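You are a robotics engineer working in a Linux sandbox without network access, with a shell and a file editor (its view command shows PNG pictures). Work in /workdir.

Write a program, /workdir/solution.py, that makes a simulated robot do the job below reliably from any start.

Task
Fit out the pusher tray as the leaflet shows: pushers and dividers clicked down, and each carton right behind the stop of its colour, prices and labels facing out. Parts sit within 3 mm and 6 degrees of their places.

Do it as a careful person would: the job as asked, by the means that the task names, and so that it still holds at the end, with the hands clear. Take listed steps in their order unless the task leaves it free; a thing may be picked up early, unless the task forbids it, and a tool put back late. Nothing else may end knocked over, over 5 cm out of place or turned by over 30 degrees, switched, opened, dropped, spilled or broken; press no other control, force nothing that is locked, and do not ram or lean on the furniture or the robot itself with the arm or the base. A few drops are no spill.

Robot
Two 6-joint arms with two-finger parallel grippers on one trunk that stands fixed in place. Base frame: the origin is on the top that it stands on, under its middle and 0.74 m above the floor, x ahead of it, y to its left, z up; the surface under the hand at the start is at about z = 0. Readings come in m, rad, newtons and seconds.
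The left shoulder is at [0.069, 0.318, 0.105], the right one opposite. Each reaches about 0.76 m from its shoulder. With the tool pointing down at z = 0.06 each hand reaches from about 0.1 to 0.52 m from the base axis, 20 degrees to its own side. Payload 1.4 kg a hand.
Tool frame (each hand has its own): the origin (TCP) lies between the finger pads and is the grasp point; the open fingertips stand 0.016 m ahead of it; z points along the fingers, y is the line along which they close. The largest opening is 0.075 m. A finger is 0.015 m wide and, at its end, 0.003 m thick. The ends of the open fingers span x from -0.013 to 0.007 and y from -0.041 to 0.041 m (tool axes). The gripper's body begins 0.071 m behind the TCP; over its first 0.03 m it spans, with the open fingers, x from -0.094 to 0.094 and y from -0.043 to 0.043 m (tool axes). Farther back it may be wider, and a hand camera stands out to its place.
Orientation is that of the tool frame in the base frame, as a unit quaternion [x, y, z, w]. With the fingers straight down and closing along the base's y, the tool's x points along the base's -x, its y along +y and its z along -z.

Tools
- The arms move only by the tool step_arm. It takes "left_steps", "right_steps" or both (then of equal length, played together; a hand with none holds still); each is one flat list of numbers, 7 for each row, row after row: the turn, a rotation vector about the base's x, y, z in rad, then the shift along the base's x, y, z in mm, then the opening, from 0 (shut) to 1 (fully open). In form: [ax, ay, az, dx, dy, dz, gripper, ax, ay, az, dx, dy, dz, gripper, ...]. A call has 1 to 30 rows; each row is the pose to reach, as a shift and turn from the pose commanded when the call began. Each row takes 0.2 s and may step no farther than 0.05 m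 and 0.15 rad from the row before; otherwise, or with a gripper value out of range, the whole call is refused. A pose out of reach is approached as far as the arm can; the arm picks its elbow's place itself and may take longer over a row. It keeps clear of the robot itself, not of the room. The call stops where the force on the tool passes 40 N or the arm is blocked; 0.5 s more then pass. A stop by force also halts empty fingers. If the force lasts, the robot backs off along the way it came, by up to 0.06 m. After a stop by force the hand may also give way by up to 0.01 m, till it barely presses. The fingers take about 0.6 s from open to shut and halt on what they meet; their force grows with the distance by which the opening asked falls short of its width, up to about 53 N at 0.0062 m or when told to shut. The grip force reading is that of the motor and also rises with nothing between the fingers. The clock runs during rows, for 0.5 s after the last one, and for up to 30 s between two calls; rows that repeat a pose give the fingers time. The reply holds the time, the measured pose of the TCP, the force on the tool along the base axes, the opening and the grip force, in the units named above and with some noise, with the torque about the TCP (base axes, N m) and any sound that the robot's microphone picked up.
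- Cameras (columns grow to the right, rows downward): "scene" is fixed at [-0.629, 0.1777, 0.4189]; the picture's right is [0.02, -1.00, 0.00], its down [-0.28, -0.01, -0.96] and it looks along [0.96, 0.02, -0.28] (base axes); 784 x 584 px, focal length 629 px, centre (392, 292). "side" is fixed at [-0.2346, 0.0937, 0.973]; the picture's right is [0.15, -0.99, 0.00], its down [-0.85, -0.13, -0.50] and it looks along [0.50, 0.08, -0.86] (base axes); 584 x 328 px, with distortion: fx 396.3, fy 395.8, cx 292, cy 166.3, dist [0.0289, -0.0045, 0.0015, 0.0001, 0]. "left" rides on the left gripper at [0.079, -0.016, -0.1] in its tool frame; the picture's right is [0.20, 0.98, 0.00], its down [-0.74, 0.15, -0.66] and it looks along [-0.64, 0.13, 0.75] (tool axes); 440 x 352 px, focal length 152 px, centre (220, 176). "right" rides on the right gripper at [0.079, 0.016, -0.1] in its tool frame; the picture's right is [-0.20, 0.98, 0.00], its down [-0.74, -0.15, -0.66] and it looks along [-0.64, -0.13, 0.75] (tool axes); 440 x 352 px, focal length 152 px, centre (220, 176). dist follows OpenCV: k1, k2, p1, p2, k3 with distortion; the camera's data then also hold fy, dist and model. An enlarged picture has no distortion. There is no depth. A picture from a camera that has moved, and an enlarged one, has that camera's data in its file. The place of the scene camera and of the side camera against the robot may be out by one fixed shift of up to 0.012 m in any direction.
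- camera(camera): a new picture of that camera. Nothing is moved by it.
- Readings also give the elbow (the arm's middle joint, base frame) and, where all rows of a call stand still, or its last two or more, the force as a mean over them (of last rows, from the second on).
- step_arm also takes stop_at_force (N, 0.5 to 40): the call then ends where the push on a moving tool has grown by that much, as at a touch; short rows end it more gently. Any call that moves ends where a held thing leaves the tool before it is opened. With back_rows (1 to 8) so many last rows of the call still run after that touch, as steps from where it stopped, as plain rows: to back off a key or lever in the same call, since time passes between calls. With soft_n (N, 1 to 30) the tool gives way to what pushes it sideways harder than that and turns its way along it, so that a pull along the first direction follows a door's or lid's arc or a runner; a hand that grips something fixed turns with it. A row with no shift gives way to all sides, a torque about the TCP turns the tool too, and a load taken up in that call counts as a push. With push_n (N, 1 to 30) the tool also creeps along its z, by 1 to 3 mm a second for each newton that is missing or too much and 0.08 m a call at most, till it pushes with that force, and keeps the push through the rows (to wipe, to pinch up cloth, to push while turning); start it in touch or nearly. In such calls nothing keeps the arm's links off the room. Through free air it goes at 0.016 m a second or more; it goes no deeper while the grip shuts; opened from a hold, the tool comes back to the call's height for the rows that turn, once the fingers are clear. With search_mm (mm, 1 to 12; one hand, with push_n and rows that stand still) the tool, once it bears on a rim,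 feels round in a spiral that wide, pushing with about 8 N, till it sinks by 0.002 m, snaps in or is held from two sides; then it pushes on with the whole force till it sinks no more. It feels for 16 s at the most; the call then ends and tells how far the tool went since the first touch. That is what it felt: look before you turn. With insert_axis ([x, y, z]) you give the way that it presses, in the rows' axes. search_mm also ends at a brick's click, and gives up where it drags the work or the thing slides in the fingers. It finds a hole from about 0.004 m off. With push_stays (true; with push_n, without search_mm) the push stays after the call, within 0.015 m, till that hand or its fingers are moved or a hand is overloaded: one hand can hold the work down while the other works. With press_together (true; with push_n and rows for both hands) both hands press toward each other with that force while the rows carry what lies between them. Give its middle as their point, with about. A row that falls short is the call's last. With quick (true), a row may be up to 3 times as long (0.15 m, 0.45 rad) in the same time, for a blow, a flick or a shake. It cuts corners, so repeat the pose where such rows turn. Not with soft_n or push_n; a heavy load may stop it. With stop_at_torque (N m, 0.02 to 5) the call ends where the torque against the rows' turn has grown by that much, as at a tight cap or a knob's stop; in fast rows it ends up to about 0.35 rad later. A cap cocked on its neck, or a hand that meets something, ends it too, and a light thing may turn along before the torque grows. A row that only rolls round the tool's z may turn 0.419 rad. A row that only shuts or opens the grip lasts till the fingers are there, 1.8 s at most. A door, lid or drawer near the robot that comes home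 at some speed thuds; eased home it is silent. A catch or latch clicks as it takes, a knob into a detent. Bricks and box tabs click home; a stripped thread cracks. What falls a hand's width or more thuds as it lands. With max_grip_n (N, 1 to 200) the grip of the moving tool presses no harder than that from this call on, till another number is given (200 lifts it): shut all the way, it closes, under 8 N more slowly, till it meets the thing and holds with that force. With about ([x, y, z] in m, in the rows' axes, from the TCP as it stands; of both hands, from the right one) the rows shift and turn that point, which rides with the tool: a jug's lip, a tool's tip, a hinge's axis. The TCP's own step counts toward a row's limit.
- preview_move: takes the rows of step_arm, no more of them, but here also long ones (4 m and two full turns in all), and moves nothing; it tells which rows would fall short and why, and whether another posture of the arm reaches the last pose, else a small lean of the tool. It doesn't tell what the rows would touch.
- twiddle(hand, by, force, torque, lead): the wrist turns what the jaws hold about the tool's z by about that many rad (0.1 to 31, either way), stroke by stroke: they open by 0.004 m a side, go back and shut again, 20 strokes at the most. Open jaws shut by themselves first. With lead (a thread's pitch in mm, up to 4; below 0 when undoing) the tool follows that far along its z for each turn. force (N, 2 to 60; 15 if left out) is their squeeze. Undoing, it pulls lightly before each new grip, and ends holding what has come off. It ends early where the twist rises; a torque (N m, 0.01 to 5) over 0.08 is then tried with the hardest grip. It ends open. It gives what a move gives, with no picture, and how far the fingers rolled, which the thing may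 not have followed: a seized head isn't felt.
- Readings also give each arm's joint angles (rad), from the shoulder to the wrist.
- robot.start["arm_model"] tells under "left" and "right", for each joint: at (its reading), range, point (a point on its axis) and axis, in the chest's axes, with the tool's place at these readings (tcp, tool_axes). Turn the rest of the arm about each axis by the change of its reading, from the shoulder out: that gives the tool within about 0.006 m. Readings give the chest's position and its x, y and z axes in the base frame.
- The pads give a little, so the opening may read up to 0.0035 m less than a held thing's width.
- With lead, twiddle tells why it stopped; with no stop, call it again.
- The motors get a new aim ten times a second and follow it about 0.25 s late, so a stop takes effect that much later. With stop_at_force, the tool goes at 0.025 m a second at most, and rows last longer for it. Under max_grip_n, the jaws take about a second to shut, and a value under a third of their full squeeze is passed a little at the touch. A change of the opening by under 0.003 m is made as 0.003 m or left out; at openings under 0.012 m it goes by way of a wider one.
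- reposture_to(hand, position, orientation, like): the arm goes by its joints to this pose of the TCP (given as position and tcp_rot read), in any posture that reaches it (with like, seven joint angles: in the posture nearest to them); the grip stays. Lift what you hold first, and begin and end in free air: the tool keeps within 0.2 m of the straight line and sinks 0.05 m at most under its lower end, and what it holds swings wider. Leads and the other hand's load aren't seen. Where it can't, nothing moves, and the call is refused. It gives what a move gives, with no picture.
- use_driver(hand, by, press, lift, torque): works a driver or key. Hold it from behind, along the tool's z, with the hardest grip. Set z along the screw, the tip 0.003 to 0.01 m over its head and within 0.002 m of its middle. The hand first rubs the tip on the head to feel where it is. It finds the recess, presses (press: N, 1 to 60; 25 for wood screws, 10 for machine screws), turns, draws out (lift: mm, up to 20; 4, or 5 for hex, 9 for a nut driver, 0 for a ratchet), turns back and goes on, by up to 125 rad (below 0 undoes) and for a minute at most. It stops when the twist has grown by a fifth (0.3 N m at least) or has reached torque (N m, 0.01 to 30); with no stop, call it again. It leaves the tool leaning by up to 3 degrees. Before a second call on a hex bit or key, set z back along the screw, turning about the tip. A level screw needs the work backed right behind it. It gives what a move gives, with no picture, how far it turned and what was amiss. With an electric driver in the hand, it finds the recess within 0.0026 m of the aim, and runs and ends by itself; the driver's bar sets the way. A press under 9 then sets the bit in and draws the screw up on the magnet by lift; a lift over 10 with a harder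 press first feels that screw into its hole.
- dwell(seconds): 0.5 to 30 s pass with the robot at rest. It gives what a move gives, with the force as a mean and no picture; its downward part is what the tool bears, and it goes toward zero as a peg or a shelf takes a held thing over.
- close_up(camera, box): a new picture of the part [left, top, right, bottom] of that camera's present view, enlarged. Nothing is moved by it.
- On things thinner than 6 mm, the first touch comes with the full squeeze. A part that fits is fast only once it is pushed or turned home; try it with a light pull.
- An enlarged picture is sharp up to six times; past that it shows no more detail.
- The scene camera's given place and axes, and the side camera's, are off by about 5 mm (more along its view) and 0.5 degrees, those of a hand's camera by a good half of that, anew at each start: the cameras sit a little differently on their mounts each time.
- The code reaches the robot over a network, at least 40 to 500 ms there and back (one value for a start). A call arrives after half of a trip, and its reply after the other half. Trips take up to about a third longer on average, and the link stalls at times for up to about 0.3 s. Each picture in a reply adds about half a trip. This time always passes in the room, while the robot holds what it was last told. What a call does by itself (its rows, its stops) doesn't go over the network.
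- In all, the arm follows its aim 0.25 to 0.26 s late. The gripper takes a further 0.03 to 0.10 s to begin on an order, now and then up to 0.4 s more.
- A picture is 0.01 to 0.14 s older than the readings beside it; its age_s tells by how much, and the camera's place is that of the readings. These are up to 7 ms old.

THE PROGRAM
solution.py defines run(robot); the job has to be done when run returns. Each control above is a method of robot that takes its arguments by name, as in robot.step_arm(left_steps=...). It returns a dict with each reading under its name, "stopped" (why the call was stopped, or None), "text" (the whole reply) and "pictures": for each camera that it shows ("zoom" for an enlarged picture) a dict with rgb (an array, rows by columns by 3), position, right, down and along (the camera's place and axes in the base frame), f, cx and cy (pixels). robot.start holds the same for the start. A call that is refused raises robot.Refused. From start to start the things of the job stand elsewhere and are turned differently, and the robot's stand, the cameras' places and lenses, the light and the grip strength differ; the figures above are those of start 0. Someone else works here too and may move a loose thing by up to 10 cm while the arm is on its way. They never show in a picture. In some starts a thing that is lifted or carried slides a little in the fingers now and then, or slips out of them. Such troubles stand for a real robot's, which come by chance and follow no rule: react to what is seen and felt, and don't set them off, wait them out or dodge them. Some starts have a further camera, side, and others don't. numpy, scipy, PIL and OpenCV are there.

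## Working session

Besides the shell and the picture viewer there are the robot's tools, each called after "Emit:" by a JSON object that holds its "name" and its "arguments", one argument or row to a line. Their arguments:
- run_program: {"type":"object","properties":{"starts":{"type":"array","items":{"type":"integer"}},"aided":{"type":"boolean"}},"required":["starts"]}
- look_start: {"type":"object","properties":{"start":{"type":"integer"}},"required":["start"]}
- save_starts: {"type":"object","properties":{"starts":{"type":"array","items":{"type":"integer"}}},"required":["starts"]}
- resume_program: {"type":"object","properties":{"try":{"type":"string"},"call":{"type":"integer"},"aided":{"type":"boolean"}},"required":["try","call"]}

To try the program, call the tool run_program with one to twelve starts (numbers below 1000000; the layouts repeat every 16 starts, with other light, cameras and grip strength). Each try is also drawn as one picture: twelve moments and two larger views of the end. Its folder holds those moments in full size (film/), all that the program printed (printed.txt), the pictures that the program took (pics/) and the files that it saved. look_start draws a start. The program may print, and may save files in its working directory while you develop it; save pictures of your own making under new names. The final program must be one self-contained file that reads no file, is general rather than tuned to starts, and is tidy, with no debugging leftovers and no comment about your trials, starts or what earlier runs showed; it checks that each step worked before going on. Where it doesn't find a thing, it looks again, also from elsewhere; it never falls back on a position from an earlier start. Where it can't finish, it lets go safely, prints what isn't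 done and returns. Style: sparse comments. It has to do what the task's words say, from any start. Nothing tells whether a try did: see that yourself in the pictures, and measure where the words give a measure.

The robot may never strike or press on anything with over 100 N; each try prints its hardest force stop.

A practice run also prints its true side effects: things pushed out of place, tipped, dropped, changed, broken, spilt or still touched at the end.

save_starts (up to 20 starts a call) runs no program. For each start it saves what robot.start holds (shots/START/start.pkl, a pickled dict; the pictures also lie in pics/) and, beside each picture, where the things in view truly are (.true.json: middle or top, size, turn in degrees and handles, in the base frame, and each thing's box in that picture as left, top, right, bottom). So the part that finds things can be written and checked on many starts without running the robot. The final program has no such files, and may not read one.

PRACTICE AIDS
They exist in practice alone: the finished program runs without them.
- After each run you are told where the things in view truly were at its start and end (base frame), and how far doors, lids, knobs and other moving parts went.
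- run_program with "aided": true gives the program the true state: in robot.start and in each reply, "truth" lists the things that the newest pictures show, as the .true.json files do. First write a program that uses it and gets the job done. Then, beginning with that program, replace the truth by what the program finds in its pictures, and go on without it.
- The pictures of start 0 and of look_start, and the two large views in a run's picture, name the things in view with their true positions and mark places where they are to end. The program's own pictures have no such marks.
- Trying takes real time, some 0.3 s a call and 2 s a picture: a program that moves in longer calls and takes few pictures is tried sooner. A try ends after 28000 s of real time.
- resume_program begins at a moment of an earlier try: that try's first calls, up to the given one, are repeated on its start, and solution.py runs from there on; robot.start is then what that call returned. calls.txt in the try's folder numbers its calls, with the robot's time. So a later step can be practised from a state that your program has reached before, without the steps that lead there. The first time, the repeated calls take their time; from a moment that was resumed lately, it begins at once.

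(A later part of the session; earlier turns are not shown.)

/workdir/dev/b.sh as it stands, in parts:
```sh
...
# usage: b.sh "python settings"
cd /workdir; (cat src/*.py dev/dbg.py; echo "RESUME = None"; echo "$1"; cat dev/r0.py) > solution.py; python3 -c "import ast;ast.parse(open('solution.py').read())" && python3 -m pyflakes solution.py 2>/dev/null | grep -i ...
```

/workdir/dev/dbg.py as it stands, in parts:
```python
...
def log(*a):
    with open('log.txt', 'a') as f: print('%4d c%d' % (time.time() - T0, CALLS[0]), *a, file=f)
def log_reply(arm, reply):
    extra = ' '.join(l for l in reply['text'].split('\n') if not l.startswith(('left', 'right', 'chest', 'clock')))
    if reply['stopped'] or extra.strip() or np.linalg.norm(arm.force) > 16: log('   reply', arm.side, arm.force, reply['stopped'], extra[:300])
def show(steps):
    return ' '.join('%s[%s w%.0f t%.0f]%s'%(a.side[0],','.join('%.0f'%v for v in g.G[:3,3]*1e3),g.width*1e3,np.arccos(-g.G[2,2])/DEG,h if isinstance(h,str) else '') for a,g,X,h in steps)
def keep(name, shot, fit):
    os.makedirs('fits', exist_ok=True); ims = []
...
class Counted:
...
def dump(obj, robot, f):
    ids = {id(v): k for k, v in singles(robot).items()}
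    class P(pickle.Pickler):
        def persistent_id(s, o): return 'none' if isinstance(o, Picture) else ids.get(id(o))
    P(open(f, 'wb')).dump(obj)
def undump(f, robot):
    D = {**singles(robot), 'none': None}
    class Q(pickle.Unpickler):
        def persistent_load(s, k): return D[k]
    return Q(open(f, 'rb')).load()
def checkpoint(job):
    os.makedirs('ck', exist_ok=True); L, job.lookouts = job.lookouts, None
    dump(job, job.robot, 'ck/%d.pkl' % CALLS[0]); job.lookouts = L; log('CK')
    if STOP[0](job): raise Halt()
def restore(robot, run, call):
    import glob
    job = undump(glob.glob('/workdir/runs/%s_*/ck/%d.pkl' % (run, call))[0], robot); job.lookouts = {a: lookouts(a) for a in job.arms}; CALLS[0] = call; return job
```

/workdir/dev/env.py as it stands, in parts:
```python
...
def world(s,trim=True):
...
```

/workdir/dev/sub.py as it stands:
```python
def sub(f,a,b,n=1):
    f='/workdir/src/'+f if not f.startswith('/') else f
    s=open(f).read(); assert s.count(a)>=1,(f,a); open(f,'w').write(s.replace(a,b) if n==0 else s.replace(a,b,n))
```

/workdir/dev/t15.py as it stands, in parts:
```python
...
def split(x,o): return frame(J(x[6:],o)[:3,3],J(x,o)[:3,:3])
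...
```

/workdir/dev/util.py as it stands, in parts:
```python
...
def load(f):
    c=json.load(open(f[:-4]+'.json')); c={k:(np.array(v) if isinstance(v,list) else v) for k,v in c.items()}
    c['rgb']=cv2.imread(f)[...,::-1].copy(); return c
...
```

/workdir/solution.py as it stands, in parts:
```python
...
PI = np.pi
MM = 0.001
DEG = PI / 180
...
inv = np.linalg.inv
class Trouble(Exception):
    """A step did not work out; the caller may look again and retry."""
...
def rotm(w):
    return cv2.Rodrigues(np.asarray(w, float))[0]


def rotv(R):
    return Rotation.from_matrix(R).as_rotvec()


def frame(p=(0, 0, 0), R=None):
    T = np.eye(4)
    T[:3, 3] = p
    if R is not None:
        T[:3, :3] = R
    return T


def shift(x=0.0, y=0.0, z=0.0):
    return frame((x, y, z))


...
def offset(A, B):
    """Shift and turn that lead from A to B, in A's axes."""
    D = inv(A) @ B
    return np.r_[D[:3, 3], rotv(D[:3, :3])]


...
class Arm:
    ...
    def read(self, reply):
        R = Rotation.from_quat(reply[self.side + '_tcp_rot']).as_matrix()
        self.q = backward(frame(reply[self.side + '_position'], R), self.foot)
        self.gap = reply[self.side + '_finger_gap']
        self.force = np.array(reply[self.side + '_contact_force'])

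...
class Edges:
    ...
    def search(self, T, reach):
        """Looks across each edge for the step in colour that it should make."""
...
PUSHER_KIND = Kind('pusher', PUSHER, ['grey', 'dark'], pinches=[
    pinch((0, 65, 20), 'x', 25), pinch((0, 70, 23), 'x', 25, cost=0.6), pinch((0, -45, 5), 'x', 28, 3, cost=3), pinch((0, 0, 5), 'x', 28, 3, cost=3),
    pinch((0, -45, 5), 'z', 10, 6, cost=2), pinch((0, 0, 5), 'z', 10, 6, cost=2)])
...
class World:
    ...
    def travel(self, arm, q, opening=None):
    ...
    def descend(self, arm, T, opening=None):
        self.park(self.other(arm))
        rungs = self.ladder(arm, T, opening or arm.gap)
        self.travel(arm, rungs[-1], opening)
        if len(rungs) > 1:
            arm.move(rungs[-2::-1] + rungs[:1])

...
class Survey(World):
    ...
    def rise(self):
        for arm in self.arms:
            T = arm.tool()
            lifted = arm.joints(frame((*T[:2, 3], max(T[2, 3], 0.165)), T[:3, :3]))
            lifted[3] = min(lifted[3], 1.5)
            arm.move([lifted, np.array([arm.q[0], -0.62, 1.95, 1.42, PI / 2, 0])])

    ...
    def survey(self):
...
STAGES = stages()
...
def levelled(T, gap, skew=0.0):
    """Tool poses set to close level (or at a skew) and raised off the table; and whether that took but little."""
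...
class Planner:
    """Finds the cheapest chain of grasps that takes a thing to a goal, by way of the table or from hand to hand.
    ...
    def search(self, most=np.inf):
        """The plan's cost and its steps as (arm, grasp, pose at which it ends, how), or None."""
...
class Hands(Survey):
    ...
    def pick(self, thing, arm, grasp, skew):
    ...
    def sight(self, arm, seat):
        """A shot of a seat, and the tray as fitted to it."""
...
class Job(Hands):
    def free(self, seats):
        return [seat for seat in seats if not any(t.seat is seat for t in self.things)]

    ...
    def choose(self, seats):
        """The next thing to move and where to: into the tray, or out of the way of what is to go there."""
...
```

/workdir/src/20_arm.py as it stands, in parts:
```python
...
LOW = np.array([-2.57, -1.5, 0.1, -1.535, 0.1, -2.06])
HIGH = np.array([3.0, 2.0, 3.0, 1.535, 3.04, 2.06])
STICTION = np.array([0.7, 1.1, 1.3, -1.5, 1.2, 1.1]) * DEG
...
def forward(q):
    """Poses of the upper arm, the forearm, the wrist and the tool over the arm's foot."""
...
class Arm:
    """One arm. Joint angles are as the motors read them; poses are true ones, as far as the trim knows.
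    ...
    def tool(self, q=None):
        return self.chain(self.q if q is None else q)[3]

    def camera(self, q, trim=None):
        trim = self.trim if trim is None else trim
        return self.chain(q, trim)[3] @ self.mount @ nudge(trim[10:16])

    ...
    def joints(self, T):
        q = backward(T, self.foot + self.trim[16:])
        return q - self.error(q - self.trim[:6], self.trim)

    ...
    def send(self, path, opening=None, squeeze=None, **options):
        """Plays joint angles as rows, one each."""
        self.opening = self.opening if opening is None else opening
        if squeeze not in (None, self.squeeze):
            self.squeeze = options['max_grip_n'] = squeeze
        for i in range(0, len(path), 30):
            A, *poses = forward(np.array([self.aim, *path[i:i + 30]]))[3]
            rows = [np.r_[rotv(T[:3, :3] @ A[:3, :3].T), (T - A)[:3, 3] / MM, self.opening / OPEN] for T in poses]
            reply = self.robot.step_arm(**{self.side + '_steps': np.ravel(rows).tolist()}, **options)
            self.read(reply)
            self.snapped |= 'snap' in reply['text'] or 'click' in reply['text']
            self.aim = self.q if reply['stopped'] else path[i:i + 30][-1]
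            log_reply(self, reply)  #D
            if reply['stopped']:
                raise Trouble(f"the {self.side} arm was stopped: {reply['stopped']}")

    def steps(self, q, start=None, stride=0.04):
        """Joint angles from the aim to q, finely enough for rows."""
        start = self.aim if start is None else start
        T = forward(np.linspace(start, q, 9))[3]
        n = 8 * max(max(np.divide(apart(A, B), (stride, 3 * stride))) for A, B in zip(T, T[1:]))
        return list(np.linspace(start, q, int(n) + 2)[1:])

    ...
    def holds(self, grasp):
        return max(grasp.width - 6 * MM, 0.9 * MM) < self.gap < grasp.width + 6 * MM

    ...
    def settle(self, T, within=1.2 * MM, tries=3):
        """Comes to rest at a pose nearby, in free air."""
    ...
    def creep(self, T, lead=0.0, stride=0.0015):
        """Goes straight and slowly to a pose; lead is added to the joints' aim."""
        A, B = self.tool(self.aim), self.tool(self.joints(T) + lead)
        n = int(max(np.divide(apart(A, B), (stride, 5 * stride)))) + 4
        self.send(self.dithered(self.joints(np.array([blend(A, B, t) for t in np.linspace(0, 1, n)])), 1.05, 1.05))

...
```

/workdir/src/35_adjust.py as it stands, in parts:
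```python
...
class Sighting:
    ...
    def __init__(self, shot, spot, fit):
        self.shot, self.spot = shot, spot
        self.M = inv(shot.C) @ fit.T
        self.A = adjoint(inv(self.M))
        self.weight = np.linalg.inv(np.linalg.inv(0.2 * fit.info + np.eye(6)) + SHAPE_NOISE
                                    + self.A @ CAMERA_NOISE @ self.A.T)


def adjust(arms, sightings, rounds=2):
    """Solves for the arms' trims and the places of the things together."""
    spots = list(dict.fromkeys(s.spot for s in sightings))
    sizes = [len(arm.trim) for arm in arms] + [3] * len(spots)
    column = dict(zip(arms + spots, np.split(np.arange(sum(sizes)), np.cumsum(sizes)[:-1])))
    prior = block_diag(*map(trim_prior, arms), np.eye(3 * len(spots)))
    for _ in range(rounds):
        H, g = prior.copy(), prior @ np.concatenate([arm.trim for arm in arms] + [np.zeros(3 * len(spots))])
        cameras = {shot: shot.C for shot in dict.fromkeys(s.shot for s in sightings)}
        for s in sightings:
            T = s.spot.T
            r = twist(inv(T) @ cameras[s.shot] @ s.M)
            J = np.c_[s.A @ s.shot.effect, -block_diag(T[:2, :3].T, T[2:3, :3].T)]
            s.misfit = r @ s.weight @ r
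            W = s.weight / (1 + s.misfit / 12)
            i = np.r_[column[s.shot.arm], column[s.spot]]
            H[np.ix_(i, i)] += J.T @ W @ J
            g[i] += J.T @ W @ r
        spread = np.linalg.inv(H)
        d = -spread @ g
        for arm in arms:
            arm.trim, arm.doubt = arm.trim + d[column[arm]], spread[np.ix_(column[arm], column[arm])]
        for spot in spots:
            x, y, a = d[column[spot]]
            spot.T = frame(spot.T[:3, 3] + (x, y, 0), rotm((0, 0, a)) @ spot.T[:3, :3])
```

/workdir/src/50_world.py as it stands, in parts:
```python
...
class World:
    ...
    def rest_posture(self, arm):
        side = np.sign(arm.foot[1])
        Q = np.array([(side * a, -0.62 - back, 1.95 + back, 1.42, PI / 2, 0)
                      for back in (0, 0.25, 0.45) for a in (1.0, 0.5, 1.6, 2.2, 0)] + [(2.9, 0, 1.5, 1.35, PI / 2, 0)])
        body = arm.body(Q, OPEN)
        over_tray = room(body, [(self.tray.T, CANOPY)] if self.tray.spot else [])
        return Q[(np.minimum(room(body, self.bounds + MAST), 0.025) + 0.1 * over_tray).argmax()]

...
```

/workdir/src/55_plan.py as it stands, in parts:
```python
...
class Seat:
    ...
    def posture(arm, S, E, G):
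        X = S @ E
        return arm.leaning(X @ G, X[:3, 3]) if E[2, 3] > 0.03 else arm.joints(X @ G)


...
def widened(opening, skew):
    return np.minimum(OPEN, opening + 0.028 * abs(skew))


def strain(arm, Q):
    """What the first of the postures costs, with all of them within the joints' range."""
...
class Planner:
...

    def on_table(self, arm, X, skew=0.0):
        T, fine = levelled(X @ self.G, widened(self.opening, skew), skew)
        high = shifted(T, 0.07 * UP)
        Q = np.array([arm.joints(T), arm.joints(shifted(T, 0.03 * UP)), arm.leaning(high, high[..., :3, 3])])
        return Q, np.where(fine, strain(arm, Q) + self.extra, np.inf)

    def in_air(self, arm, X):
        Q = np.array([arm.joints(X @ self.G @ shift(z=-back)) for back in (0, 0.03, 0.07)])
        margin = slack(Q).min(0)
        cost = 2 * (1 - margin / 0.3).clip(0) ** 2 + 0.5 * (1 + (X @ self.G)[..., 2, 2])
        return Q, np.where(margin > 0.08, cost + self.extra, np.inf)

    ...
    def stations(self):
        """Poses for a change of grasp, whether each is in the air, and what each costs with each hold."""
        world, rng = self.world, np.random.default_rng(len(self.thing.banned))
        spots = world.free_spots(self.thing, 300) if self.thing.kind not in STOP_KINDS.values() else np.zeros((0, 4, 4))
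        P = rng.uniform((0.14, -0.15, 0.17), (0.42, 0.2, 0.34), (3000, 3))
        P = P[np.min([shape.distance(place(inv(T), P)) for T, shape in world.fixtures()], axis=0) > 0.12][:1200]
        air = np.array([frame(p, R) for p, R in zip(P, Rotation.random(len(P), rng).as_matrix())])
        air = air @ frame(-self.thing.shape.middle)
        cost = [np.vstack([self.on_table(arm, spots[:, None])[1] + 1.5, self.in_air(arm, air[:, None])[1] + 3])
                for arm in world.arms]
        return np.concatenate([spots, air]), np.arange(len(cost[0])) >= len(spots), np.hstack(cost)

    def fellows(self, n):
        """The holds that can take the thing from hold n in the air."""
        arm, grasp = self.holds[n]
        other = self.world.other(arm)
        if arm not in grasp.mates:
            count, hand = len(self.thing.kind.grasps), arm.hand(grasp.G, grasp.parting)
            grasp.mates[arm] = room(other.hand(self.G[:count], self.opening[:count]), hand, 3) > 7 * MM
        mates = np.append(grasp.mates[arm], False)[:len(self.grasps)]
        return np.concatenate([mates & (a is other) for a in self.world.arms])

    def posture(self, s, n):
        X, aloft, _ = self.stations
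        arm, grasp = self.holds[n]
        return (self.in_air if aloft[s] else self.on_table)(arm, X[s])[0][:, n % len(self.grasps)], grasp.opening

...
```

```bash
cd /workdir; for r in 003 004 005 006 007 008; do echo $r $(ls runs/${r}_*/ | tr '\n' ' '); done; head -c 1500 runs/005_*/printed.txt; python3 - <<'E'
import cv2,numpy as np,glob
fs=glob.glob('/workdir/runs/019_start33/fits/0395*')+glob.glob('/workdir/runs/019_start34/fits/0368_tray*')+glob.glob('/workdir/runs/019_start34/fits/0496_seated*')
ims=[cv2.imread(n) for n in fs]
w=max(i.shape[1] for i in ims); cv2.imwrite('/tmp/a.jpg',cv2.resize(np.vstack([np.pad(i,((0,0),(0,w-i.shape[1]),(0,0))) for i in ims]),None,fx=.8,fy=.8))
E
```

```text
003 runs/003_start13/: calls.txt film film.png pics printed.txt solution.py runs/003_start7/: calls.txt film film.png pics printed.txt solution.py
004 calls.txt film film.png log.pkl pics printed.txt solution.py
005 cal.pkl calls.txt film film.png log.pkl pics printed.txt solution.py
006 calls.txt film film.png pics printed.txt solution.py
007 calls.txt film film.png pics printed.txt rec.pkl solution.py
008 calls.txt film film.png held0.png log.txt m0.png m1.png m2.png pics printed.txt seen0.png solution.py
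[ 0.3312 -0.3291  0.1554] [[-0.99955011  0.0240662   0.01789969]
 [ 0.02392223  0.99968008 -0.00821402]
 [-0.01809164 -0.00778212 -0.99980605]]
[ 0.3269 -0.3322  0.149 ] [[-0.08890897 -0.99580765 -0.02150153]
 [-0.99600757  0.08905891 -0.00611759]
 [ 0.00800685  0.02087178 -0.9997501 ]]
```

View /tmp/a.jpg

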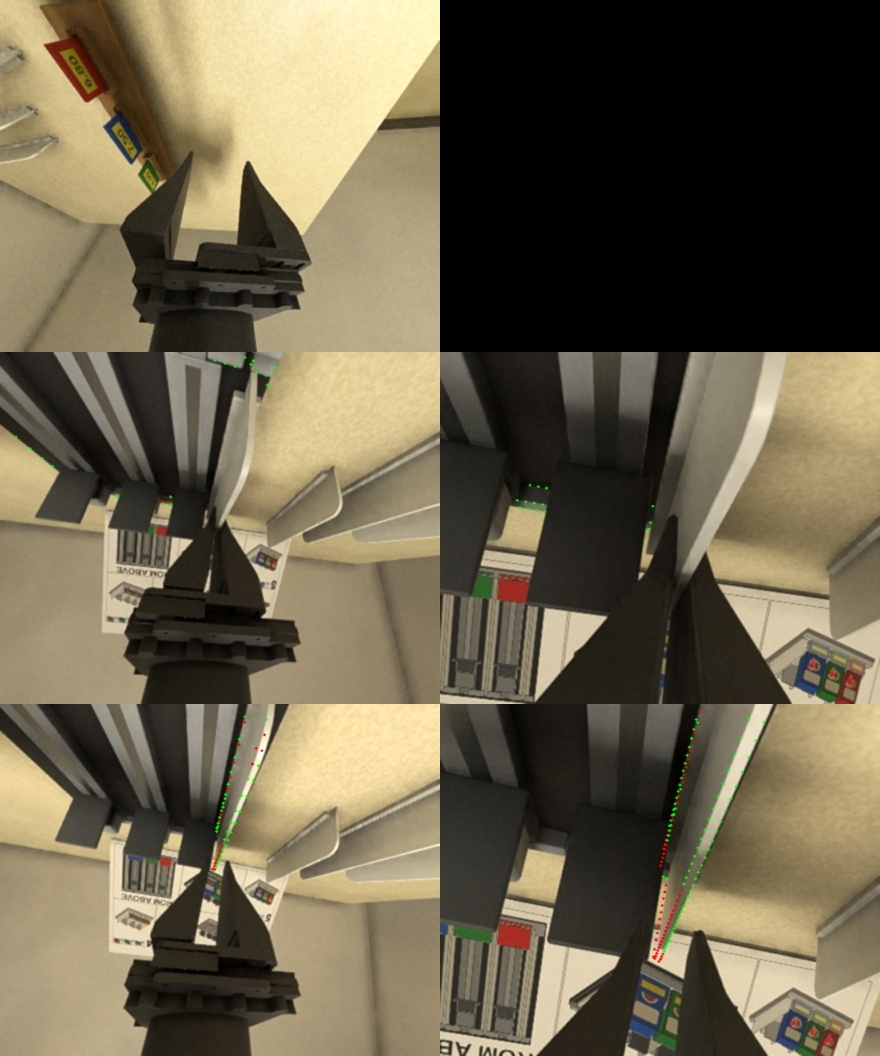

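```bash
cd /workdir; tail -n 32 runs/004_start15/solution.py; echo ......; tail -n 25 runs/007_start0/solution.py; grep -c . runs/019_start33/printed.txt; ls runs/019_start33/pics | tail -5
```

```text
        o=s.r.step_arm(**{s.side+'_steps':[float(x) for x in rows]},**k); s.upd(o,('rel',d,w,k)); return o
    def go(s,p,R,it=1,**k):
        for _ in range(it):
            o=s.rel(np.array(p)-s.p,Rot.from_matrix(R@s.R.T).as_rotvec(),**k)
        return o
    def rep(s,p,R,**k):
        o=s.r.reposture_to(hand=s.side,position=[float(x) for x in p],orientation=[float(x) for x in Rot.from_matrix(R).as_quat()],**k); s.upd(o,('rep',p,R)); return o
def proj(c,p):
    d=np.array(p)-c['position']; z=d@c['along']
    return c['cx']+c['f']*(d@c['right'])/z, c['cy']+c['f']*(d@c['down'])/z
def zoom(robot,cam,u,v,k,W=440,Hh=352):
    w,h=W/k,Hh/k
    l=int(np.clip(u-w/2,0,W-w)); t=int(np.clip(v-h/2,0,Hh-h))
    return robot.close_up(camera=cam,box=[l,t,int(l+w),int(t+h)])['pictures']['zoom']
def save():
    pickle.dump(LOG,open('log.pkl','wb'))
def run(robot):
    print(os.getcwd(), os.path.exists('/workdir/dev'))
    L=H(robot,'left')
    t=time.time()
    o=L.rel([0,0,0.02]); print(o['text'], list(o), list(o.get('pictures',{})), time.time()-t)
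    o=L.rep([0.2,0.55,0.14],down(1.0)); print(o['text'][-200:],L.p, time.time()-t)
    c=robot.camera(camera='scene')['pictures']['scene']
    for p in ([.226,.307,0],[.14,.34,.02],[.14,.26,.02],[.31,.34,.02],[.31,.26,.02],[.342,-.094,0.01]):
        u,v=proj(c,p); zoom(robot,'scene',u,v,5.9,784,584)
    u,v=proj(c,[.52,.397,.133]); zoom(robot,'scene',u,v,2.8,784,584)
    print(time.time()-t)
    o=L.rep([0.25,0.31,0.13],down(0)); print(L.p)
    c=robot.camera(camera='left')['pictures']['left']
    z=zoom(robot,'left',220,88,2); print(z['rgb'].shape,z['f'])
    print(time.time()-t)
    save()
......
        n=2
        while True:
            P=[fk(s.side,q0+(q-q0)*i/n) for i in range(n+1)]
            if all(np.linalg.norm(a[0]-b[0])<.04 and Rot.from_matrix(a[1]@b[1].T).magnitude()<.13 for a,b in zip(P,P[1:])): return P[1:]
            n+=1
    def line(s,p,R=None,step=.03,hold=0,**k):
        R=s.cR if R is None else R; p=np.array(p,float); w=Rot.from_matrix(R@s.cR.T).as_rotvec()
        n=int(max(1,np.ceil(np.linalg.norm(p-s.cp)/step),np.ceil(np.linalg.norm(w)/.12)))
        return s.rows([(s.cp+(p-s.cp)*i/n,Rot.from_rotvec(w*i/n).as_matrix()@s.cR) for i in list(range(1,n+1))+[n]*hold],**k)
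def run(robot):
    a=A(robot,'left'); a.rep([.36,.2,.14],down(-.1))
    q0=ik('left',a.cp,a.cR); rec=[]
    def log(tag,q): rec.append((tag,q.copy(),a.o['clock'],q6('left',a.q),a.p.copy(),a.R.copy(),a.o['left_contact_force']))
    log('rep',q0)
    for i in range(8):
        a.upd(robot.dwell(seconds=.5 if i<6 else 5)); log('dwell',q0)
    sg=np.array([1,1,1,-1,1,1])
    for s in list(np.arange(.25,2.6,.25))+list(np.arange(2.25,-2.6,-.25))+list(np.arange(-2.25,1.5,.25))+list(np.arange(1.5,2.2,.05)):
        q=q0+sg*np.radians(s); a.rows([fk('left',q)]*2); log('ramp',q)
    a.upd(robot.dwell(seconds=5)); log('dwell',q)
    for rep in range(6):
        q=q0+np.radians(np.random.default_rng(rep).choice([-2.5,2.5],6)); a.rows(a.jpath(q)); log('away',q); a.rows(a.jpath(q0))
        amp=np.radians([.7,1.1,1.3,1.5,1.2,1.1])
        a.rows([fk('left',q0+sg*amp*(1.5-i/28)*(1,1,-1,-1)[i%4]) for i in range(28)]+[fk('left',q0)]*2); log('dither',q0)
    pickle.dump(rec,open('rec.pkl','wb'))
3
466_zoom.png
467_zoom.json
467_zoom.png
470_left.json
470_left.png
```

```bash
cd /workdir; grep -n -A12 "c390 STEP" runs/019_start33/log.txt | cut -c1-420; grep -h "reply" runs/019_start*/log.txt | sed 's/.*\] //' | cut -c1-200 | sed 's/[0-9.]\+/N/g' | sort | uniq -c | sort -rn | head; python3 - <<'E'
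import pickle,numpy as np
np.set_printoptions(precision=2,suppress=True,linewidth=200)
rec=pickle.load(open('/workdir/runs/007_start0/rec.pkl','rb')); q0=rec[0][1]
for i,(tag,q,t,qm,p,R,F) in enumerate(rec):
    if tag in('dither','dwell') and i>6 or tag=='ramp' and (i<20 or i>44) or i<2: print(tag,'%.1f'%t,np.degrees(q-q0)[0].round(2),np.degrees(qm-q0),np.array(F))
E
```

```text
143: 678 c390 STEP pusher [219.2  28.7   0. ] 0.9 l[0,65,28 w25 t0] 0
144- 687 c395    confirm pusher 0.00 0 [0. 0. 0. 0. 0. 0.]
145- 687 c395 TROUBLE the pusher is not where it was
146- 688 c396 CK
147- 713 c424    review red carton 0.86 129 1.7
148- 713 c424    review green carton 0.67 106 3.6
149- 714 c424 find 0 pusher ('0.70', 318, array([219.6,  27.7,   0. ]), array([0., 0., 1.]))
150- 714 c424 refine pusher [-0.  -0.2  0.   0.   0.   0.1] 9
151- 714 c424 STEP pusher [220.  28.   0.] 0.9 l[0,63,28 w25 t15] 0
152- 717 c427    confirm pusher 0.00 0 [0. 0. 0. 0. 0. 0.]
153- 717 c427 TROUBLE the pusher is not where it was
     14 None 
     10 None heard: snap
      1 None heard: pop, pop
rep 1.7 0.0 [-0.13  1.51  0.19 -1.16  0.68  2.34] [ 1.4 -0.6 -1.4]
dwell 2.9 0.0 [-0.18  1.51  0.19 -1.04  0.62  0.68] [ 1.9 -0.2 -1.2]
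dwell 14.2 0.0 [-0.13  1.45  0.19 -1.04  0.62  0.56] [ 1.6 -0.4 -1.3]
dwell 19.9 0.0 [-0.13  1.34  0.19 -0.93  0.5   0.56] [ 2.2 -0.1 -0.1]
ramp 21.0 0.25 [-0.01  1.34  0.19 -1.04  0.62  0.56] [ 3.4 -0.4  0.6]
ramp 22.0 0.5 [-0.01  1.34  0.19 -1.04  0.68  0.68] [ 1.9 -1.7  0.8]
ramp 23.1 0.75 [ 0.28  1.34  0.19 -1.04  0.68  0.68] [ 1.7 -1.5  0.2]
ramp 24.1 1.0 [ 0.5   1.45  0.19 -1.04  0.68  0.56] [0.8 0.1 1.1]
ramp 25.2 1.25 [ 0.96  1.45  0.19 -1.04  0.79  0.68] [ 1.4 -0.7  1.6]
ramp 26.2 1.5 [ 0.96  1.45  0.71 -1.04  0.79  0.68] [ 1.3 -0.9  1.3]
ramp 27.3 1.75 [ 1.19  1.45  0.71 -1.04  0.79  0.73] [ 0.3 -0.8  0.8]
ramp 28.4 2.0 [ 1.59  1.45  0.94 -1.04  1.19  1.25] [ 0.2 -1.6  1.4]
ramp 29.5 2.25 [ 1.88  1.45  1.51 -1.33  1.48  1.25] [ 0.7 -0.3  1.3]
ramp 30.6 2.5 [ 1.99  1.51  1.51 -1.44  1.48  1.48] [-0.2 -0.9  0.5]
ramp 31.6 2.25 [ 1.99  1.51  1.51 -1.33  1.48  1.48] [-1.  -0.5  0.8]
ramp 59.5 -0.75 [-1.33 -0.9  -1.3   1.48 -1.39 -1.44] [ 1.8 -2.1  1.4]
ramp 60.6 -0.5 [-0.81 -0.78 -1.3   1.48 -1.21 -1.21] [ 0.5 -0.2  2. ]
ramp 61.6 -0.25 [-0.7  -0.78 -1.01  1.08 -1.1  -1.16] [ 0.7 -0.5  1.4]
ramp 62.7 0.0 [-0.3  -0.78 -0.67  0.96 -0.58 -0.64] [-0.7 -0.3  2.2]
ramp 63.8 0.25 [-0.13 -0.78 -0.38  0.68 -0.58 -0.53] [ 0.1 -1.3  1.1]
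ramp 65.0 0.5 [-0.13 -0.78 -0.27  0.39 -0.58 -0.41] [-0.3 -1.8  1.2]
ramp 66.0 0.75 [ 0.39 -0.5   0.13  0.16  0.1  -0.24] [-0.5 -0.8  1.7]
ramp 67.1 1.0 [ 0.5   0.02  0.13  0.16  0.22 -0.01] [-0.1 -0.9  0.2]
ramp 68.2 1.25 [ 0.62  0.02  0.53 -0.36  0.22  0.05] [ 0.2 -1.   1.5]
ramp 69.2 1.5 [ 1.08  0.3   0.59 -0.41  0.68  0.56] [ 0.4 -1.1  2.3]
ramp 70.3 1.55 [ 1.08  0.3   0.71 -0.53  0.79  0.56] [-0.6 -0.7  1. ]
ramp 71.3 1.6 [ 1.08  0.3   0.94 -0.76  0.79  0.68] [0.4 0.5 1.2]
ramp 72.4 1.65 [ 1.19  0.3   0.94 -0.76  0.79  0.73] [-0.5 -1.   1.3]
ramp 73.4 1.7 [ 1.19  0.93  0.94 -0.76  0.91  0.85] [-1.  -0.7  0.6]
ramp 74.5 1.75 [ 1.19  0.93  0.94 -0.76  0.91  0.85] [-1.9 -0.1  1.4]
ramp 75.5 1.8 [ 1.31  0.93  0.94 -0.76  0.91  1.08] [ 0.6 -0.1  1.1]
ramp 76.6 1.85 [ 1.31  0.93  0.94 -0.76  0.91  1.08] [-0.7 -1.1  0.9]
ramp 77.7 1.9 [ 1.31  0.93  0.94 -0.81  0.91  1.08] [ 0.2 -0.3  1.8]
ramp 78.7 1.95 [ 1.36  0.93  1.11 -0.93  0.91  1.14] [ 0.2 -1.1  1. ]
ramp 79.8 2.0 [ 1.36  0.93  1.11 -1.16  0.91  1.14] [ 0.4 -0.9  2.6]
ramp 80.8 2.05 [ 1.77  1.11  1.11 -1.04  1.42  1.54] [-0.6 -0.7  1.6]
ramp 81.9 2.1 [ 1.77  1.11  1.11 -1.04  1.42  1.65] [-0.6 -0.2  1.6]
ramp 83.0 2.15 [ 1.77  1.11  1.11 -1.04  1.42  1.65] [-0.9 -0.6  1.1]
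ramp 84.0 2.2 [ 1.88  1.11  1.22 -1.22  1.42  1.65] [ 0.7 -1.   1.3]
dwell 89.7 2.2 [ 1.88  1.22  1.34 -1.22  1.42  1.65] [-0.5  0.1  0.4]
dither 98.4 0.0 [ 0.1   0.13  0.19  0.04 -0.01  0.05] [ 0.3 -0.7  0.2]
dither 107.2 0.0 [ 0.1   0.02  0.19  0.04 -0.01  0.16] [ 0.   1.2 -0.1]
dither 116.0 0.0 [ 0.1   0.25  0.3  -0.01 -0.01  0.28] [-1.8 -0.5 -1. ]
dither 124.8 0.0 [ 0.1   0.13  0.13  0.16 -0.13  0.05] [-0.6 -0.5 -0.3]
dither 133.8 0.0 [ 0.1   0.3   0.02  0.04 -0.01  0.16] [ 0.4 -0.9 -0.5]
dither 142.5 0.0 [ 0.1   0.3   0.13  0.04 -0.01  0.16] [ 0.3  0.2 -1.3]
```

```bash
cd /workdir; python3 - <<'E'
s=open('dev/dbg.py').read()
a=s.index('def log_reply'); b=s.index('def show')
s=s[:a]+'''def log_reply(arm, reply):
    with open('rec.txt', 'a') as f: print(CALLS[0], int(arm.side == 'left'), *np.round(np.r_[arm.aim, arm.q, arm.force, reply[arm.side + '_wrist_torque']], 5), file=f)
    extra = ' '.join(l for l in reply['text'].split('\\n') if not l.startswith(tuple(k for k in reply if k != 'text') + ('chest', 'left_', 'right_')))
    if reply['stopped'] or extra.strip() or 'short' in reply['text']: log('   reply', arm.side, arm.force, reply['stopped'], extra[:400])
'''+s[b:]
open('dev/dbg.py','w').write(s)
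open('dev/e1.py','w').write('''
def run(robot):
    robot = Counted(robot)
    job = restore(robot, '019_start33'[:3] + '', 390) if 0 else undump('/workdir/runs/019_start33/ck/390.pkl', robot)
    Q = [a.aim for a in job.arms]; log(Q)
    for a in job.arms: a.read(robot.start); a.aim = a.q; a.squeeze = 200
    job.rise()
    for a, q in zip(job.arms, Q): job.travel(a, q)
    t = [t for t in job.things if t.kind is PUSHER_KIND and not t.seat][0]
    _, ((arm, grasp, X, how), *rest), skew = Planner(job, t, job.free(STAGES[0])).search()
    real = robot.r.step_arm
    def spy(**k):
        log('PRE', robot.r.preview_move(**{n: v for n, v in k.items() if 'steps' in n})['text'][:900])
        o = real(**k); log('TEXT', o['text']); return o
    robot.step_arm = spy
    job.descend(arm, shift(z=0.07) @ levelled(t.T @ grasp.G, grasp.opening)[0], grasp.opening)
    log(arm.aim / DEG, arm.q / DEG)
''')
E
(cat src/*.py dev/dbg.py dev/e1.py) > solution.py
```

```text
(no output)
```

Emit:
{"name": "run_program", "arguments": {
  "starts": [33],
  "aided": true
}}

```text
start 33: the program ran to its end; ended at 27 s after 12 calls; force stops 0; side effects: none; picture: runs/020_start33/film.png
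truly, at the start (base frame, m): shelf tray middle [0.293, 0.296, 0.013], turned -96.0 degrees; red lane stop middle [0.244, 0.515, 0.034], turned -95.0 degrees; hot spice carton middle [0.156, -0.062, 0.048], turned -83.0 degrees; green lane stop middle [0.258, 0.67, 0.034], turned -95.0 degrees; stew spice carton middle [0.189, 0.134, 0.048], turned -72.0 degrees; blue lane stop middle [0.251, 0.593, 0.034], turned -95.0 degrees; fish spice carton middle [0.107, 0.142, 0.048], turned -149.0 degrees; pusher track middle [0.48, 0.287, 0.017], turned 156.0 degrees; pusher track middle [0.358, 0.105, 0.017], turned -102.0 degrees; pusher track middle [0.513, -0.063, 0.017], turned -175.0 degrees; shelf divider middle [0.409, 0.444, 0.026], turned -91.0 degrees; shelf divider middle [0.424, 0.507, 0.026], turned -81.0 degrees; shelf divider middle [0.487, 0.562, 0.026], turned -85.0 degrees; shelf divider middle [0.508, 0.613, 0.026], turned -84.0 degrees; stop holder middle [0.251, 0.593, 0.012], turned -95.0 degrees; pusher paddle middle [0.517, -0.104, 0.033], slid to 0.0002 (shut 0.0, open 0.114)
truly, at the end (base frame, m): shelf tray middle [0.293, 0.296, 0.013], turned -96.0 degrees; red lane stop middle [0.244, 0.515, 0.034], turned -95.0 degrees; hot spice carton middle [0.156, -0.062, 0.048], turned -83.0 degrees; green lane stop middle [0.258, 0.67, 0.034], turned -95.0 degrees; stew spice carton middle [0.189, 0.134, 0.048], turned -72.0 degrees; blue lane stop middle [0.251, 0.593, 0.034], turned -95.0 degrees; fish spice carton middle [0.107, 0.142, 0.048], turned -149.0 degrees; pusher track middle [0.48, 0.287, 0.017], turned 156.0 degrees; pusher track middle [0.358, 0.105, 0.017], turned -102.0 degrees; pusher track middle [0.513, -0.063, 0.017],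 turned -175.0 degrees; shelf divider middle [0.409, 0.444, 0.026], turned -91.0 degrees; shelf divider middle [0.424, 0.507, 0.026], turned -81.0 degrees; shelf divider middle [0.487, 0.562, 0.026], turned -85.0 degrees; shelf divider middle [0.508, 0.613, 0.026], turned -84.0 degrees; stop holder middle [0.251, 0.593, 0.012], turned -95.0 degrees; pusher paddle middle [0.463, 0.249, 0.033], slid to 0.0002 (shut 0.0, open 0.114)
truly, parts that move: pusher paddle slides from 0 (shut) to 114 (open) mm: 0.2 at the start, 0.2 to 0.2 on the way, 0.2 at the end
```

```bash
cd /workdir/runs/020_start33; cut -c1-700 log.txt | grep -v "^left_\(contact\|wrist\|finger\|grasp\|elbow\|tcp\)\|^right_\|^chest"
```

```text
   0 c0 [array([2.9, 0. , 1.5, 1.4, 1.6, 0. ]), array([0.9, 0.5, 1. , 1.5, 1.5, 0.9])]
   6 c3    reply left [ 2.9 -1.1 -2.3] None 
   9 c4 PRE every row is in reach
  13 c4 TEXT clock: 18.4
left_position: [-0.1509, 0.4358, 0.2073]
left_mean force: [1.88, -0.62, -2.07]
left_joint angles: [-2.573, -0.124, 0.0, 1.597, 1.382, 1.566, -0.009]
right joints allow a turn about the tool's z of: [2.094, -2.094]
  13 c4 PRE left hand would fall short: row 18, 19, 20, 21, 22, 23 (row 18: joint 4 at its end (1 is at the shoulder); short by 0.012 m and 0.035 rad; another posture of the arm reaches the last pose)
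  16 c4 TEXT clock: 22.8
left_position: [0.3314, 0.6063, 0.1939]
left_joint angles: [-0.887, 0.562, 0.0, 0.806, 1.511, 1.508, 0.143]
left hand out of reach, approached as far as the arm can: row 19 (row 19: joint 4 at its end (1 is at the shoulder); short by 0.036 m and 0.087 rad)
left joints allow a turn about the tool's z of: [2.269, -1.92]
  16 c4    reply left [-3.2 -4.8 -3. ] None 
  16 c4 PRE every row is in reach
  17 c4 TEXT clock: 24.7
left_position: [0.2573, 0.5121, 0.1833]
left_mean force: [1.17, 1.94, 1.82]
left_joint angles: [-0.867, 0.082, 0.0, 1.494, 1.374, 1.477, -0.059]
left joints allow a turn about the tool's z of: [2.094, -2.269]
  17 c4 PRE every row is in reach
  19 c4 TEXT clock: 27.3
left_position: [0.2615, 0.5089, 0.1188]
left_mean force: [1.25, 2.39, 1.32]
left_joint angles: [-0.817, 0.058, 0.0, 1.775, 1.117, 1.532, -0.058]
left joints allow a turn about the tool's z of: [2.094, -2.094]
  19 c4 [-45.5  23.   82.2  73.8  89.4 -48.1] [ 46.8   3.3 101.8  63.9  92.1   3.2]
```

```bash
cd /workdir; python3 - <<'E'
import pickle
s=pickle.load(open('shots/0/start.pkl','rb'))
for side in ('left','right'):
    m=s['arm_model'][side]
    for j in (m['joints'] if isinstance(m,dict) and 'joints' in m else m): print(side,j)
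E
grep -n "c3 " runs/020_start33/log.txt; cat runs/020_start33/rec.txt | head -4
```

```text
left at
left range
left point
left axis
left slides
left tcp
left tool_axes
right at
right range
right point
right axis
right slides
right tcp
right tool_axes
2:   6 c3    reply left [ 2.9 -1.1 -2.3] None 
1 1 1.08861 -0.62 1.95 1.42 1.5708 0.0 1.08872 -0.6135 1.93461 1.44195 1.57143 0.02278 0.5 0.2 2.1 -0.06 0.03 -0.03
2 0 0.0102 -0.62 1.95 1.42 1.5708 0.0 0.00478 -0.62275 1.93713 1.44292 1.54789 0.00312 -0.1 -0.6 2.0 0.04 0.06 0.01
3 1 2.9 0.0 1.5 1.35 1.5708 0.0 2.57061 -0.124 1.60191 1.38184 1.57742 0.01021 2.9 -1.1 -2.3 -0.01 -0.06 -0.08
4 0 0.88759 0.5168 1.01912 1.453 1.53917 0.88409 0.88321 0.49869 1.03099 1.43959 1.53654 0.8681 -2.7 -4.0 -2.4 0.0 0.01 0.02
```

```bash
cd /workdir; python3 - <<'E'
import pickle
s=pickle.load(open('shots/0/start.pkl','rb'))
for side in ('left','right'):
    m=s['arm_model'][side]; print(side,m['range'],m['axis'][0],m['at'])
E
```

```text
left [[-2.58309, 3.01942], [-1.53589, 2.05949], [0.0, 0.0], [0.03491, 3.05433], [-1.53589, 1.53589], [0.03491, 3.10669], [-2.05949, 2.05949]] [0.0, 0.0, -1.0] [-1.08996, 0.38816, 0.0, 1.409, 1.33588, 1.57813, -1.06849]
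right [[-2.58309, 3.01942], [-1.53589, 2.05949], [0.0, 0.0], [0.03491, 3.05433], [-1.53589, 1.53589], [0.03491, 3.10669], [-2.05949, 2.05949]] [0.0, 0.0, 1.0] [0.01204, 0.07522, 0.0, 1.74899, 1.31685, 1.54915, 0.01885]
```

```bash
cd /workdir; python3 - <<'E'
exec(open('dev/sub.py').read())
sub('20_arm.py','HIGH = np.array([3.0,','HIGH = np.array([2.57,')
sub('50_world.py','[(2.9, 0, 1.5, 1.35, PI / 2, 0)]','[(side * 2.5, 0, 1.5, 1.35, PI / 2, 0)]')
sub('20_arm.py','''        for i in range(0, len(path), 30):
''','''        path = np.clip(path, LOW, HIGH)
        for i in range(0, len(path), 30):
''')
sub('20_arm.py','''            self.aim = self.q if reply['stopped'] else path[i:i + 30][-1]
            log_reply(self, reply)  #D
            if reply['stopped']:
                raise Trouble(f"the {self.side} arm was stopped: {reply['stopped']}")
''','''            short = reply['stopped'] or 'out of reach' in reply['text']
            self.aim = self.q if short else path[i:i + 30][-1]
            log_reply(self, reply)  #D
            if short:
                raise Trouble(f'the {self.side} arm did not get to the end of its move')
        return reply
''')
sub('35_adjust.py','''        self.shot, self.spot = shot, spot
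''','''        self.arm, self.q, self.effect, self.spot = shot.arm, shot.q, shot.effect, spot
''')
sub('35_adjust.py','''        cameras = {shot: shot.C for shot in dict.fromkeys(s.shot for s in sightings)}
''','')
sub('35_adjust.py','cameras[s.shot] @ s.M','s.arm.camera(s.q) @ s.M')
sub('35_adjust.py','s.A @ s.shot.effect','s.A @ s.effect')
sub('35_adjust.py','''            s.misfit = r @ s.weight @ r
            W = s.weight / (1 + s.misfit / 12)
            i = np.r_[column[s.shot.arm], column[s.spot]]
''','''            W = s.weight / (1 + r @ s.weight @ r / 12)
            i = np.r_[column[s.arm], column[s.spot]]
''')
sub('35_adjust.py','''        spread = np.linalg.inv(H)
        d = -spread @ g
        for arm in arms:
            arm.trim, arm.doubt = arm.trim + d[column[arm]], spread[np.ix_(column[arm], column[arm])]
''','''        d = -np.linalg.solve(H, g)
        for arm in arms:
            arm.trim = arm.trim + d[column[arm]]
''')
sub('55_plan.py','''        cost = [np.vstack([self.on_table(arm, spots[:, None])[1] + 1.5, self.in_air(arm, air[:, None])[1] + 3])
                for arm in world.arms]
''','''        cost = [np.vstack([way(arm, X)[1] + toll for way, poses, toll in ((self.on_table, spots, 1.5), (self.in_air, air, 3))
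                           for X in np.array_split(poses[:, None], 24)]) for arm in world.arms]
''')
sub('55_plan.py','''        arm, grasp = self.holds[n]
        return (self.in_air if aloft[s] else self.on_table)(arm, X[s])[0][:, n % len(self.grasps)], grasp.opening
''','''        arm, grasp = self.holds[n]
        return (self.in_air if aloft[s] else self.on_table)(arm, X[s], k=n % len(self.grasps))[0], grasp.opening
''')
sub('55_plan.py','''    def on_table(self, arm, X, skew=0.0):
        T, fine = levelled(X @ self.G, widened(self.opening, skew), skew)
''','''    def on_table(self, arm, X, skew=0.0, k=slice(None)):
        T, fine = levelled(X @ self.G[k], widened(self.opening[k], skew), skew)
''')
sub('55_plan.py','strain(arm, Q) + self.extra, np.inf)\n\n    def in_air(self, arm, X):\n        Q = np.array([arm.joints(X @ self.G @ shift(z=-back))','strain(arm, Q) + self.extra[k], np.inf)\n\n    def in_air(self, arm, X, k=slice(None)):\n        Q = np.array([arm.joints(X @ self.G[k] @ shift(z=-back))')
sub('55_plan.py','''(1 + (X @ self.G)[..., 2, 2])
        return Q, np.where(margin > 0.08, cost + self.extra, np.inf)''','''(1 + (X @ self.G[k])[..., 2, 2])
        return Q, np.where(margin > 0.08, cost + self.extra[k], np.inf)''')
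E
grep -n "doubt\|misfit" src/*.py
cat > dev/e2.py <<'E'
def dithers(robot):
    arms = [Arm(robot, s) for s in ('left', 'right')]; rng = np.random.default_rng(int(os.getcwd()[-2:]))
    def both(paths):
        for i in range(0, len(paths[0]), 30):
            k = {}
            for a, p in zip(arms, paths):
                A, *poses = forward(np.array([a.aim, *p[i:i + 30]]))[3]
                k[a.side + '_steps'] = np.ravel([np.r_[rotv(T[:3, :3] @ A[:3, :3].T), (T - A)[:3, 3] / MM, 1] for T in poses]).tolist(); a.aim = p[i:i + 30][-1]
            o = robot.step_arm(**k)
            for a in arms: a.read(o)
            if o['stopped'] or 'out of reach' in o['text']: log(o['text'])
    def go(Q):
        n = max(len(a.steps(q)) for a, q in zip(arms, Q)); return [list(np.linspace(a.aim, q, n + 1)[1:]) for a, q in zip(arms, Q)]
    both(go([np.array([a.q[0], -0.3, 1.7, 1.3, PI / 2, 0]) for a in arms]))
    V = [(22, 1.5, .6, [1, 1, -1, -1]), (22, 2.0, .7, [1, 1, -1, -1]), (12, 1.8, .8, [1, 1, -1, -1]), (16, 3, 1, [1, -1]), (16, 2, 1, [1, -1]), (10, 2.5, 1.5, [1, -1]), (16, 1.6, 1.6, [1, -1]), (16, 4.5, 1, [1, -1])]
    rec = []
    for r in (0.2, 0.35, 0.48):
        Q = [a.joints(frame(a.foot + (r * np.cos(.5), np.sign(a.foot[1]) * r * np.sin(.5), .19), rotm((0, 0, np.sign(a.foot[1]) * .8)) @ rotm((0, PI - .35, 0)))) for a in arms]
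        both(go(Q))
        for rep in range(4):
            for v, (n, a0, a1, pat) in enumerate(V):
                d = rng.choice([-2.5, 2.5], 6) * DEG; size = np.linspace(a0, a1, n) * np.resize(pat, n)
                both([[q + d / 2] + [q + d] * 3 + [q + d / 2, q] + list(q + size[:, None] * STICTION) + [q] * 2 for q in Q])
                rec.append((r, v, Q, [a.q for a in arms])); pickle.dump(rec, open('d.pkl', 'wb'))

def seeks(robot):
    job = Job(robot); job.survey(); seat = STAGES[1][1]
    thing, goals = job.choose([seat]); _, ((arm, grasp, X, how), *rest), skew = Planner(job, thing, goals).search()
    job.pick(thing, arm, grasp, skew); checkpoint(job)
    S = job.tray.T @ seat.at; flip = inv(S) @ X
    over = lambda E: arm.tool(seat.posture(arm, S, E, flip @ inv(thing.grip)))
    job.descend(arm, over(shift(z=.03))); checkpoint(job)
    for mode, dx in [(m, d) for d in (2.5, -3.5, 0, -2) for m in ('search', 'sweep')]:
        arm.settle(over(shift(z=.02)), 3 * MM); S = job.sight(arm, seat)[1].T @ seat.at
        arm.settle(over(shift(dx * MM, 0, .016)))
        T = over(np.eye(4)); rel = lambda: offset(S, arm.tool() @ thing.grip @ inv(flip)) * U
        log('MODE', mode, dx, rel())
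        if mode == 'search':
            o = robot.step_arm(**{arm.side + '_steps': [0.] * 7 * 2}, push_n=8, search_mm=5, insert_axis=[0, 0, -1]); arm.read(o); arm.aim = arm.q
            log(' '.join(l for l in o['text'].split('\n') if not l.startswith(('right', 'chest', 'left_j', 'left_e')))); log('  ->', rel())
        else:
            arm.creep(over(shift(dx * MM, 0, -.002))); log('  down', rel(), arm.force)
            for x in (4, -4):
                if rel()[2] < 5: break
                arm.creep(over(shift((dx + x) * MM, 0, -.002)), stride=.0007); log('  sweep', x, rel(), arm.force)
        arm.send(arm.steps(arm.q) + [arm.q] * 2); arm.creep(shift(z=.022) @ arm.tool(), stride=.003); log('  up', rel(), arm.force)
        checkpoint(job)

def run(robot):
    robot = Counted(robot)
    (seeks if os.getcwd()[-2:] in ('32', '34') else dithers)(robot)
    import resource; log('mem', resource.getrusage(resource.RUSAGE_SELF).ru_maxrss / 1e3)
E
(cat src/*.py dev/dbg.py dev/e2.py) > solution.py; python3 -m pyflakes solution.py | grep -i undefined
```

```text
src/52_survey.py:158:        """Searches the shots for the missing things, round the points. What is doubtful gets a closer look."""
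python3.13: No module named pyflakes
```

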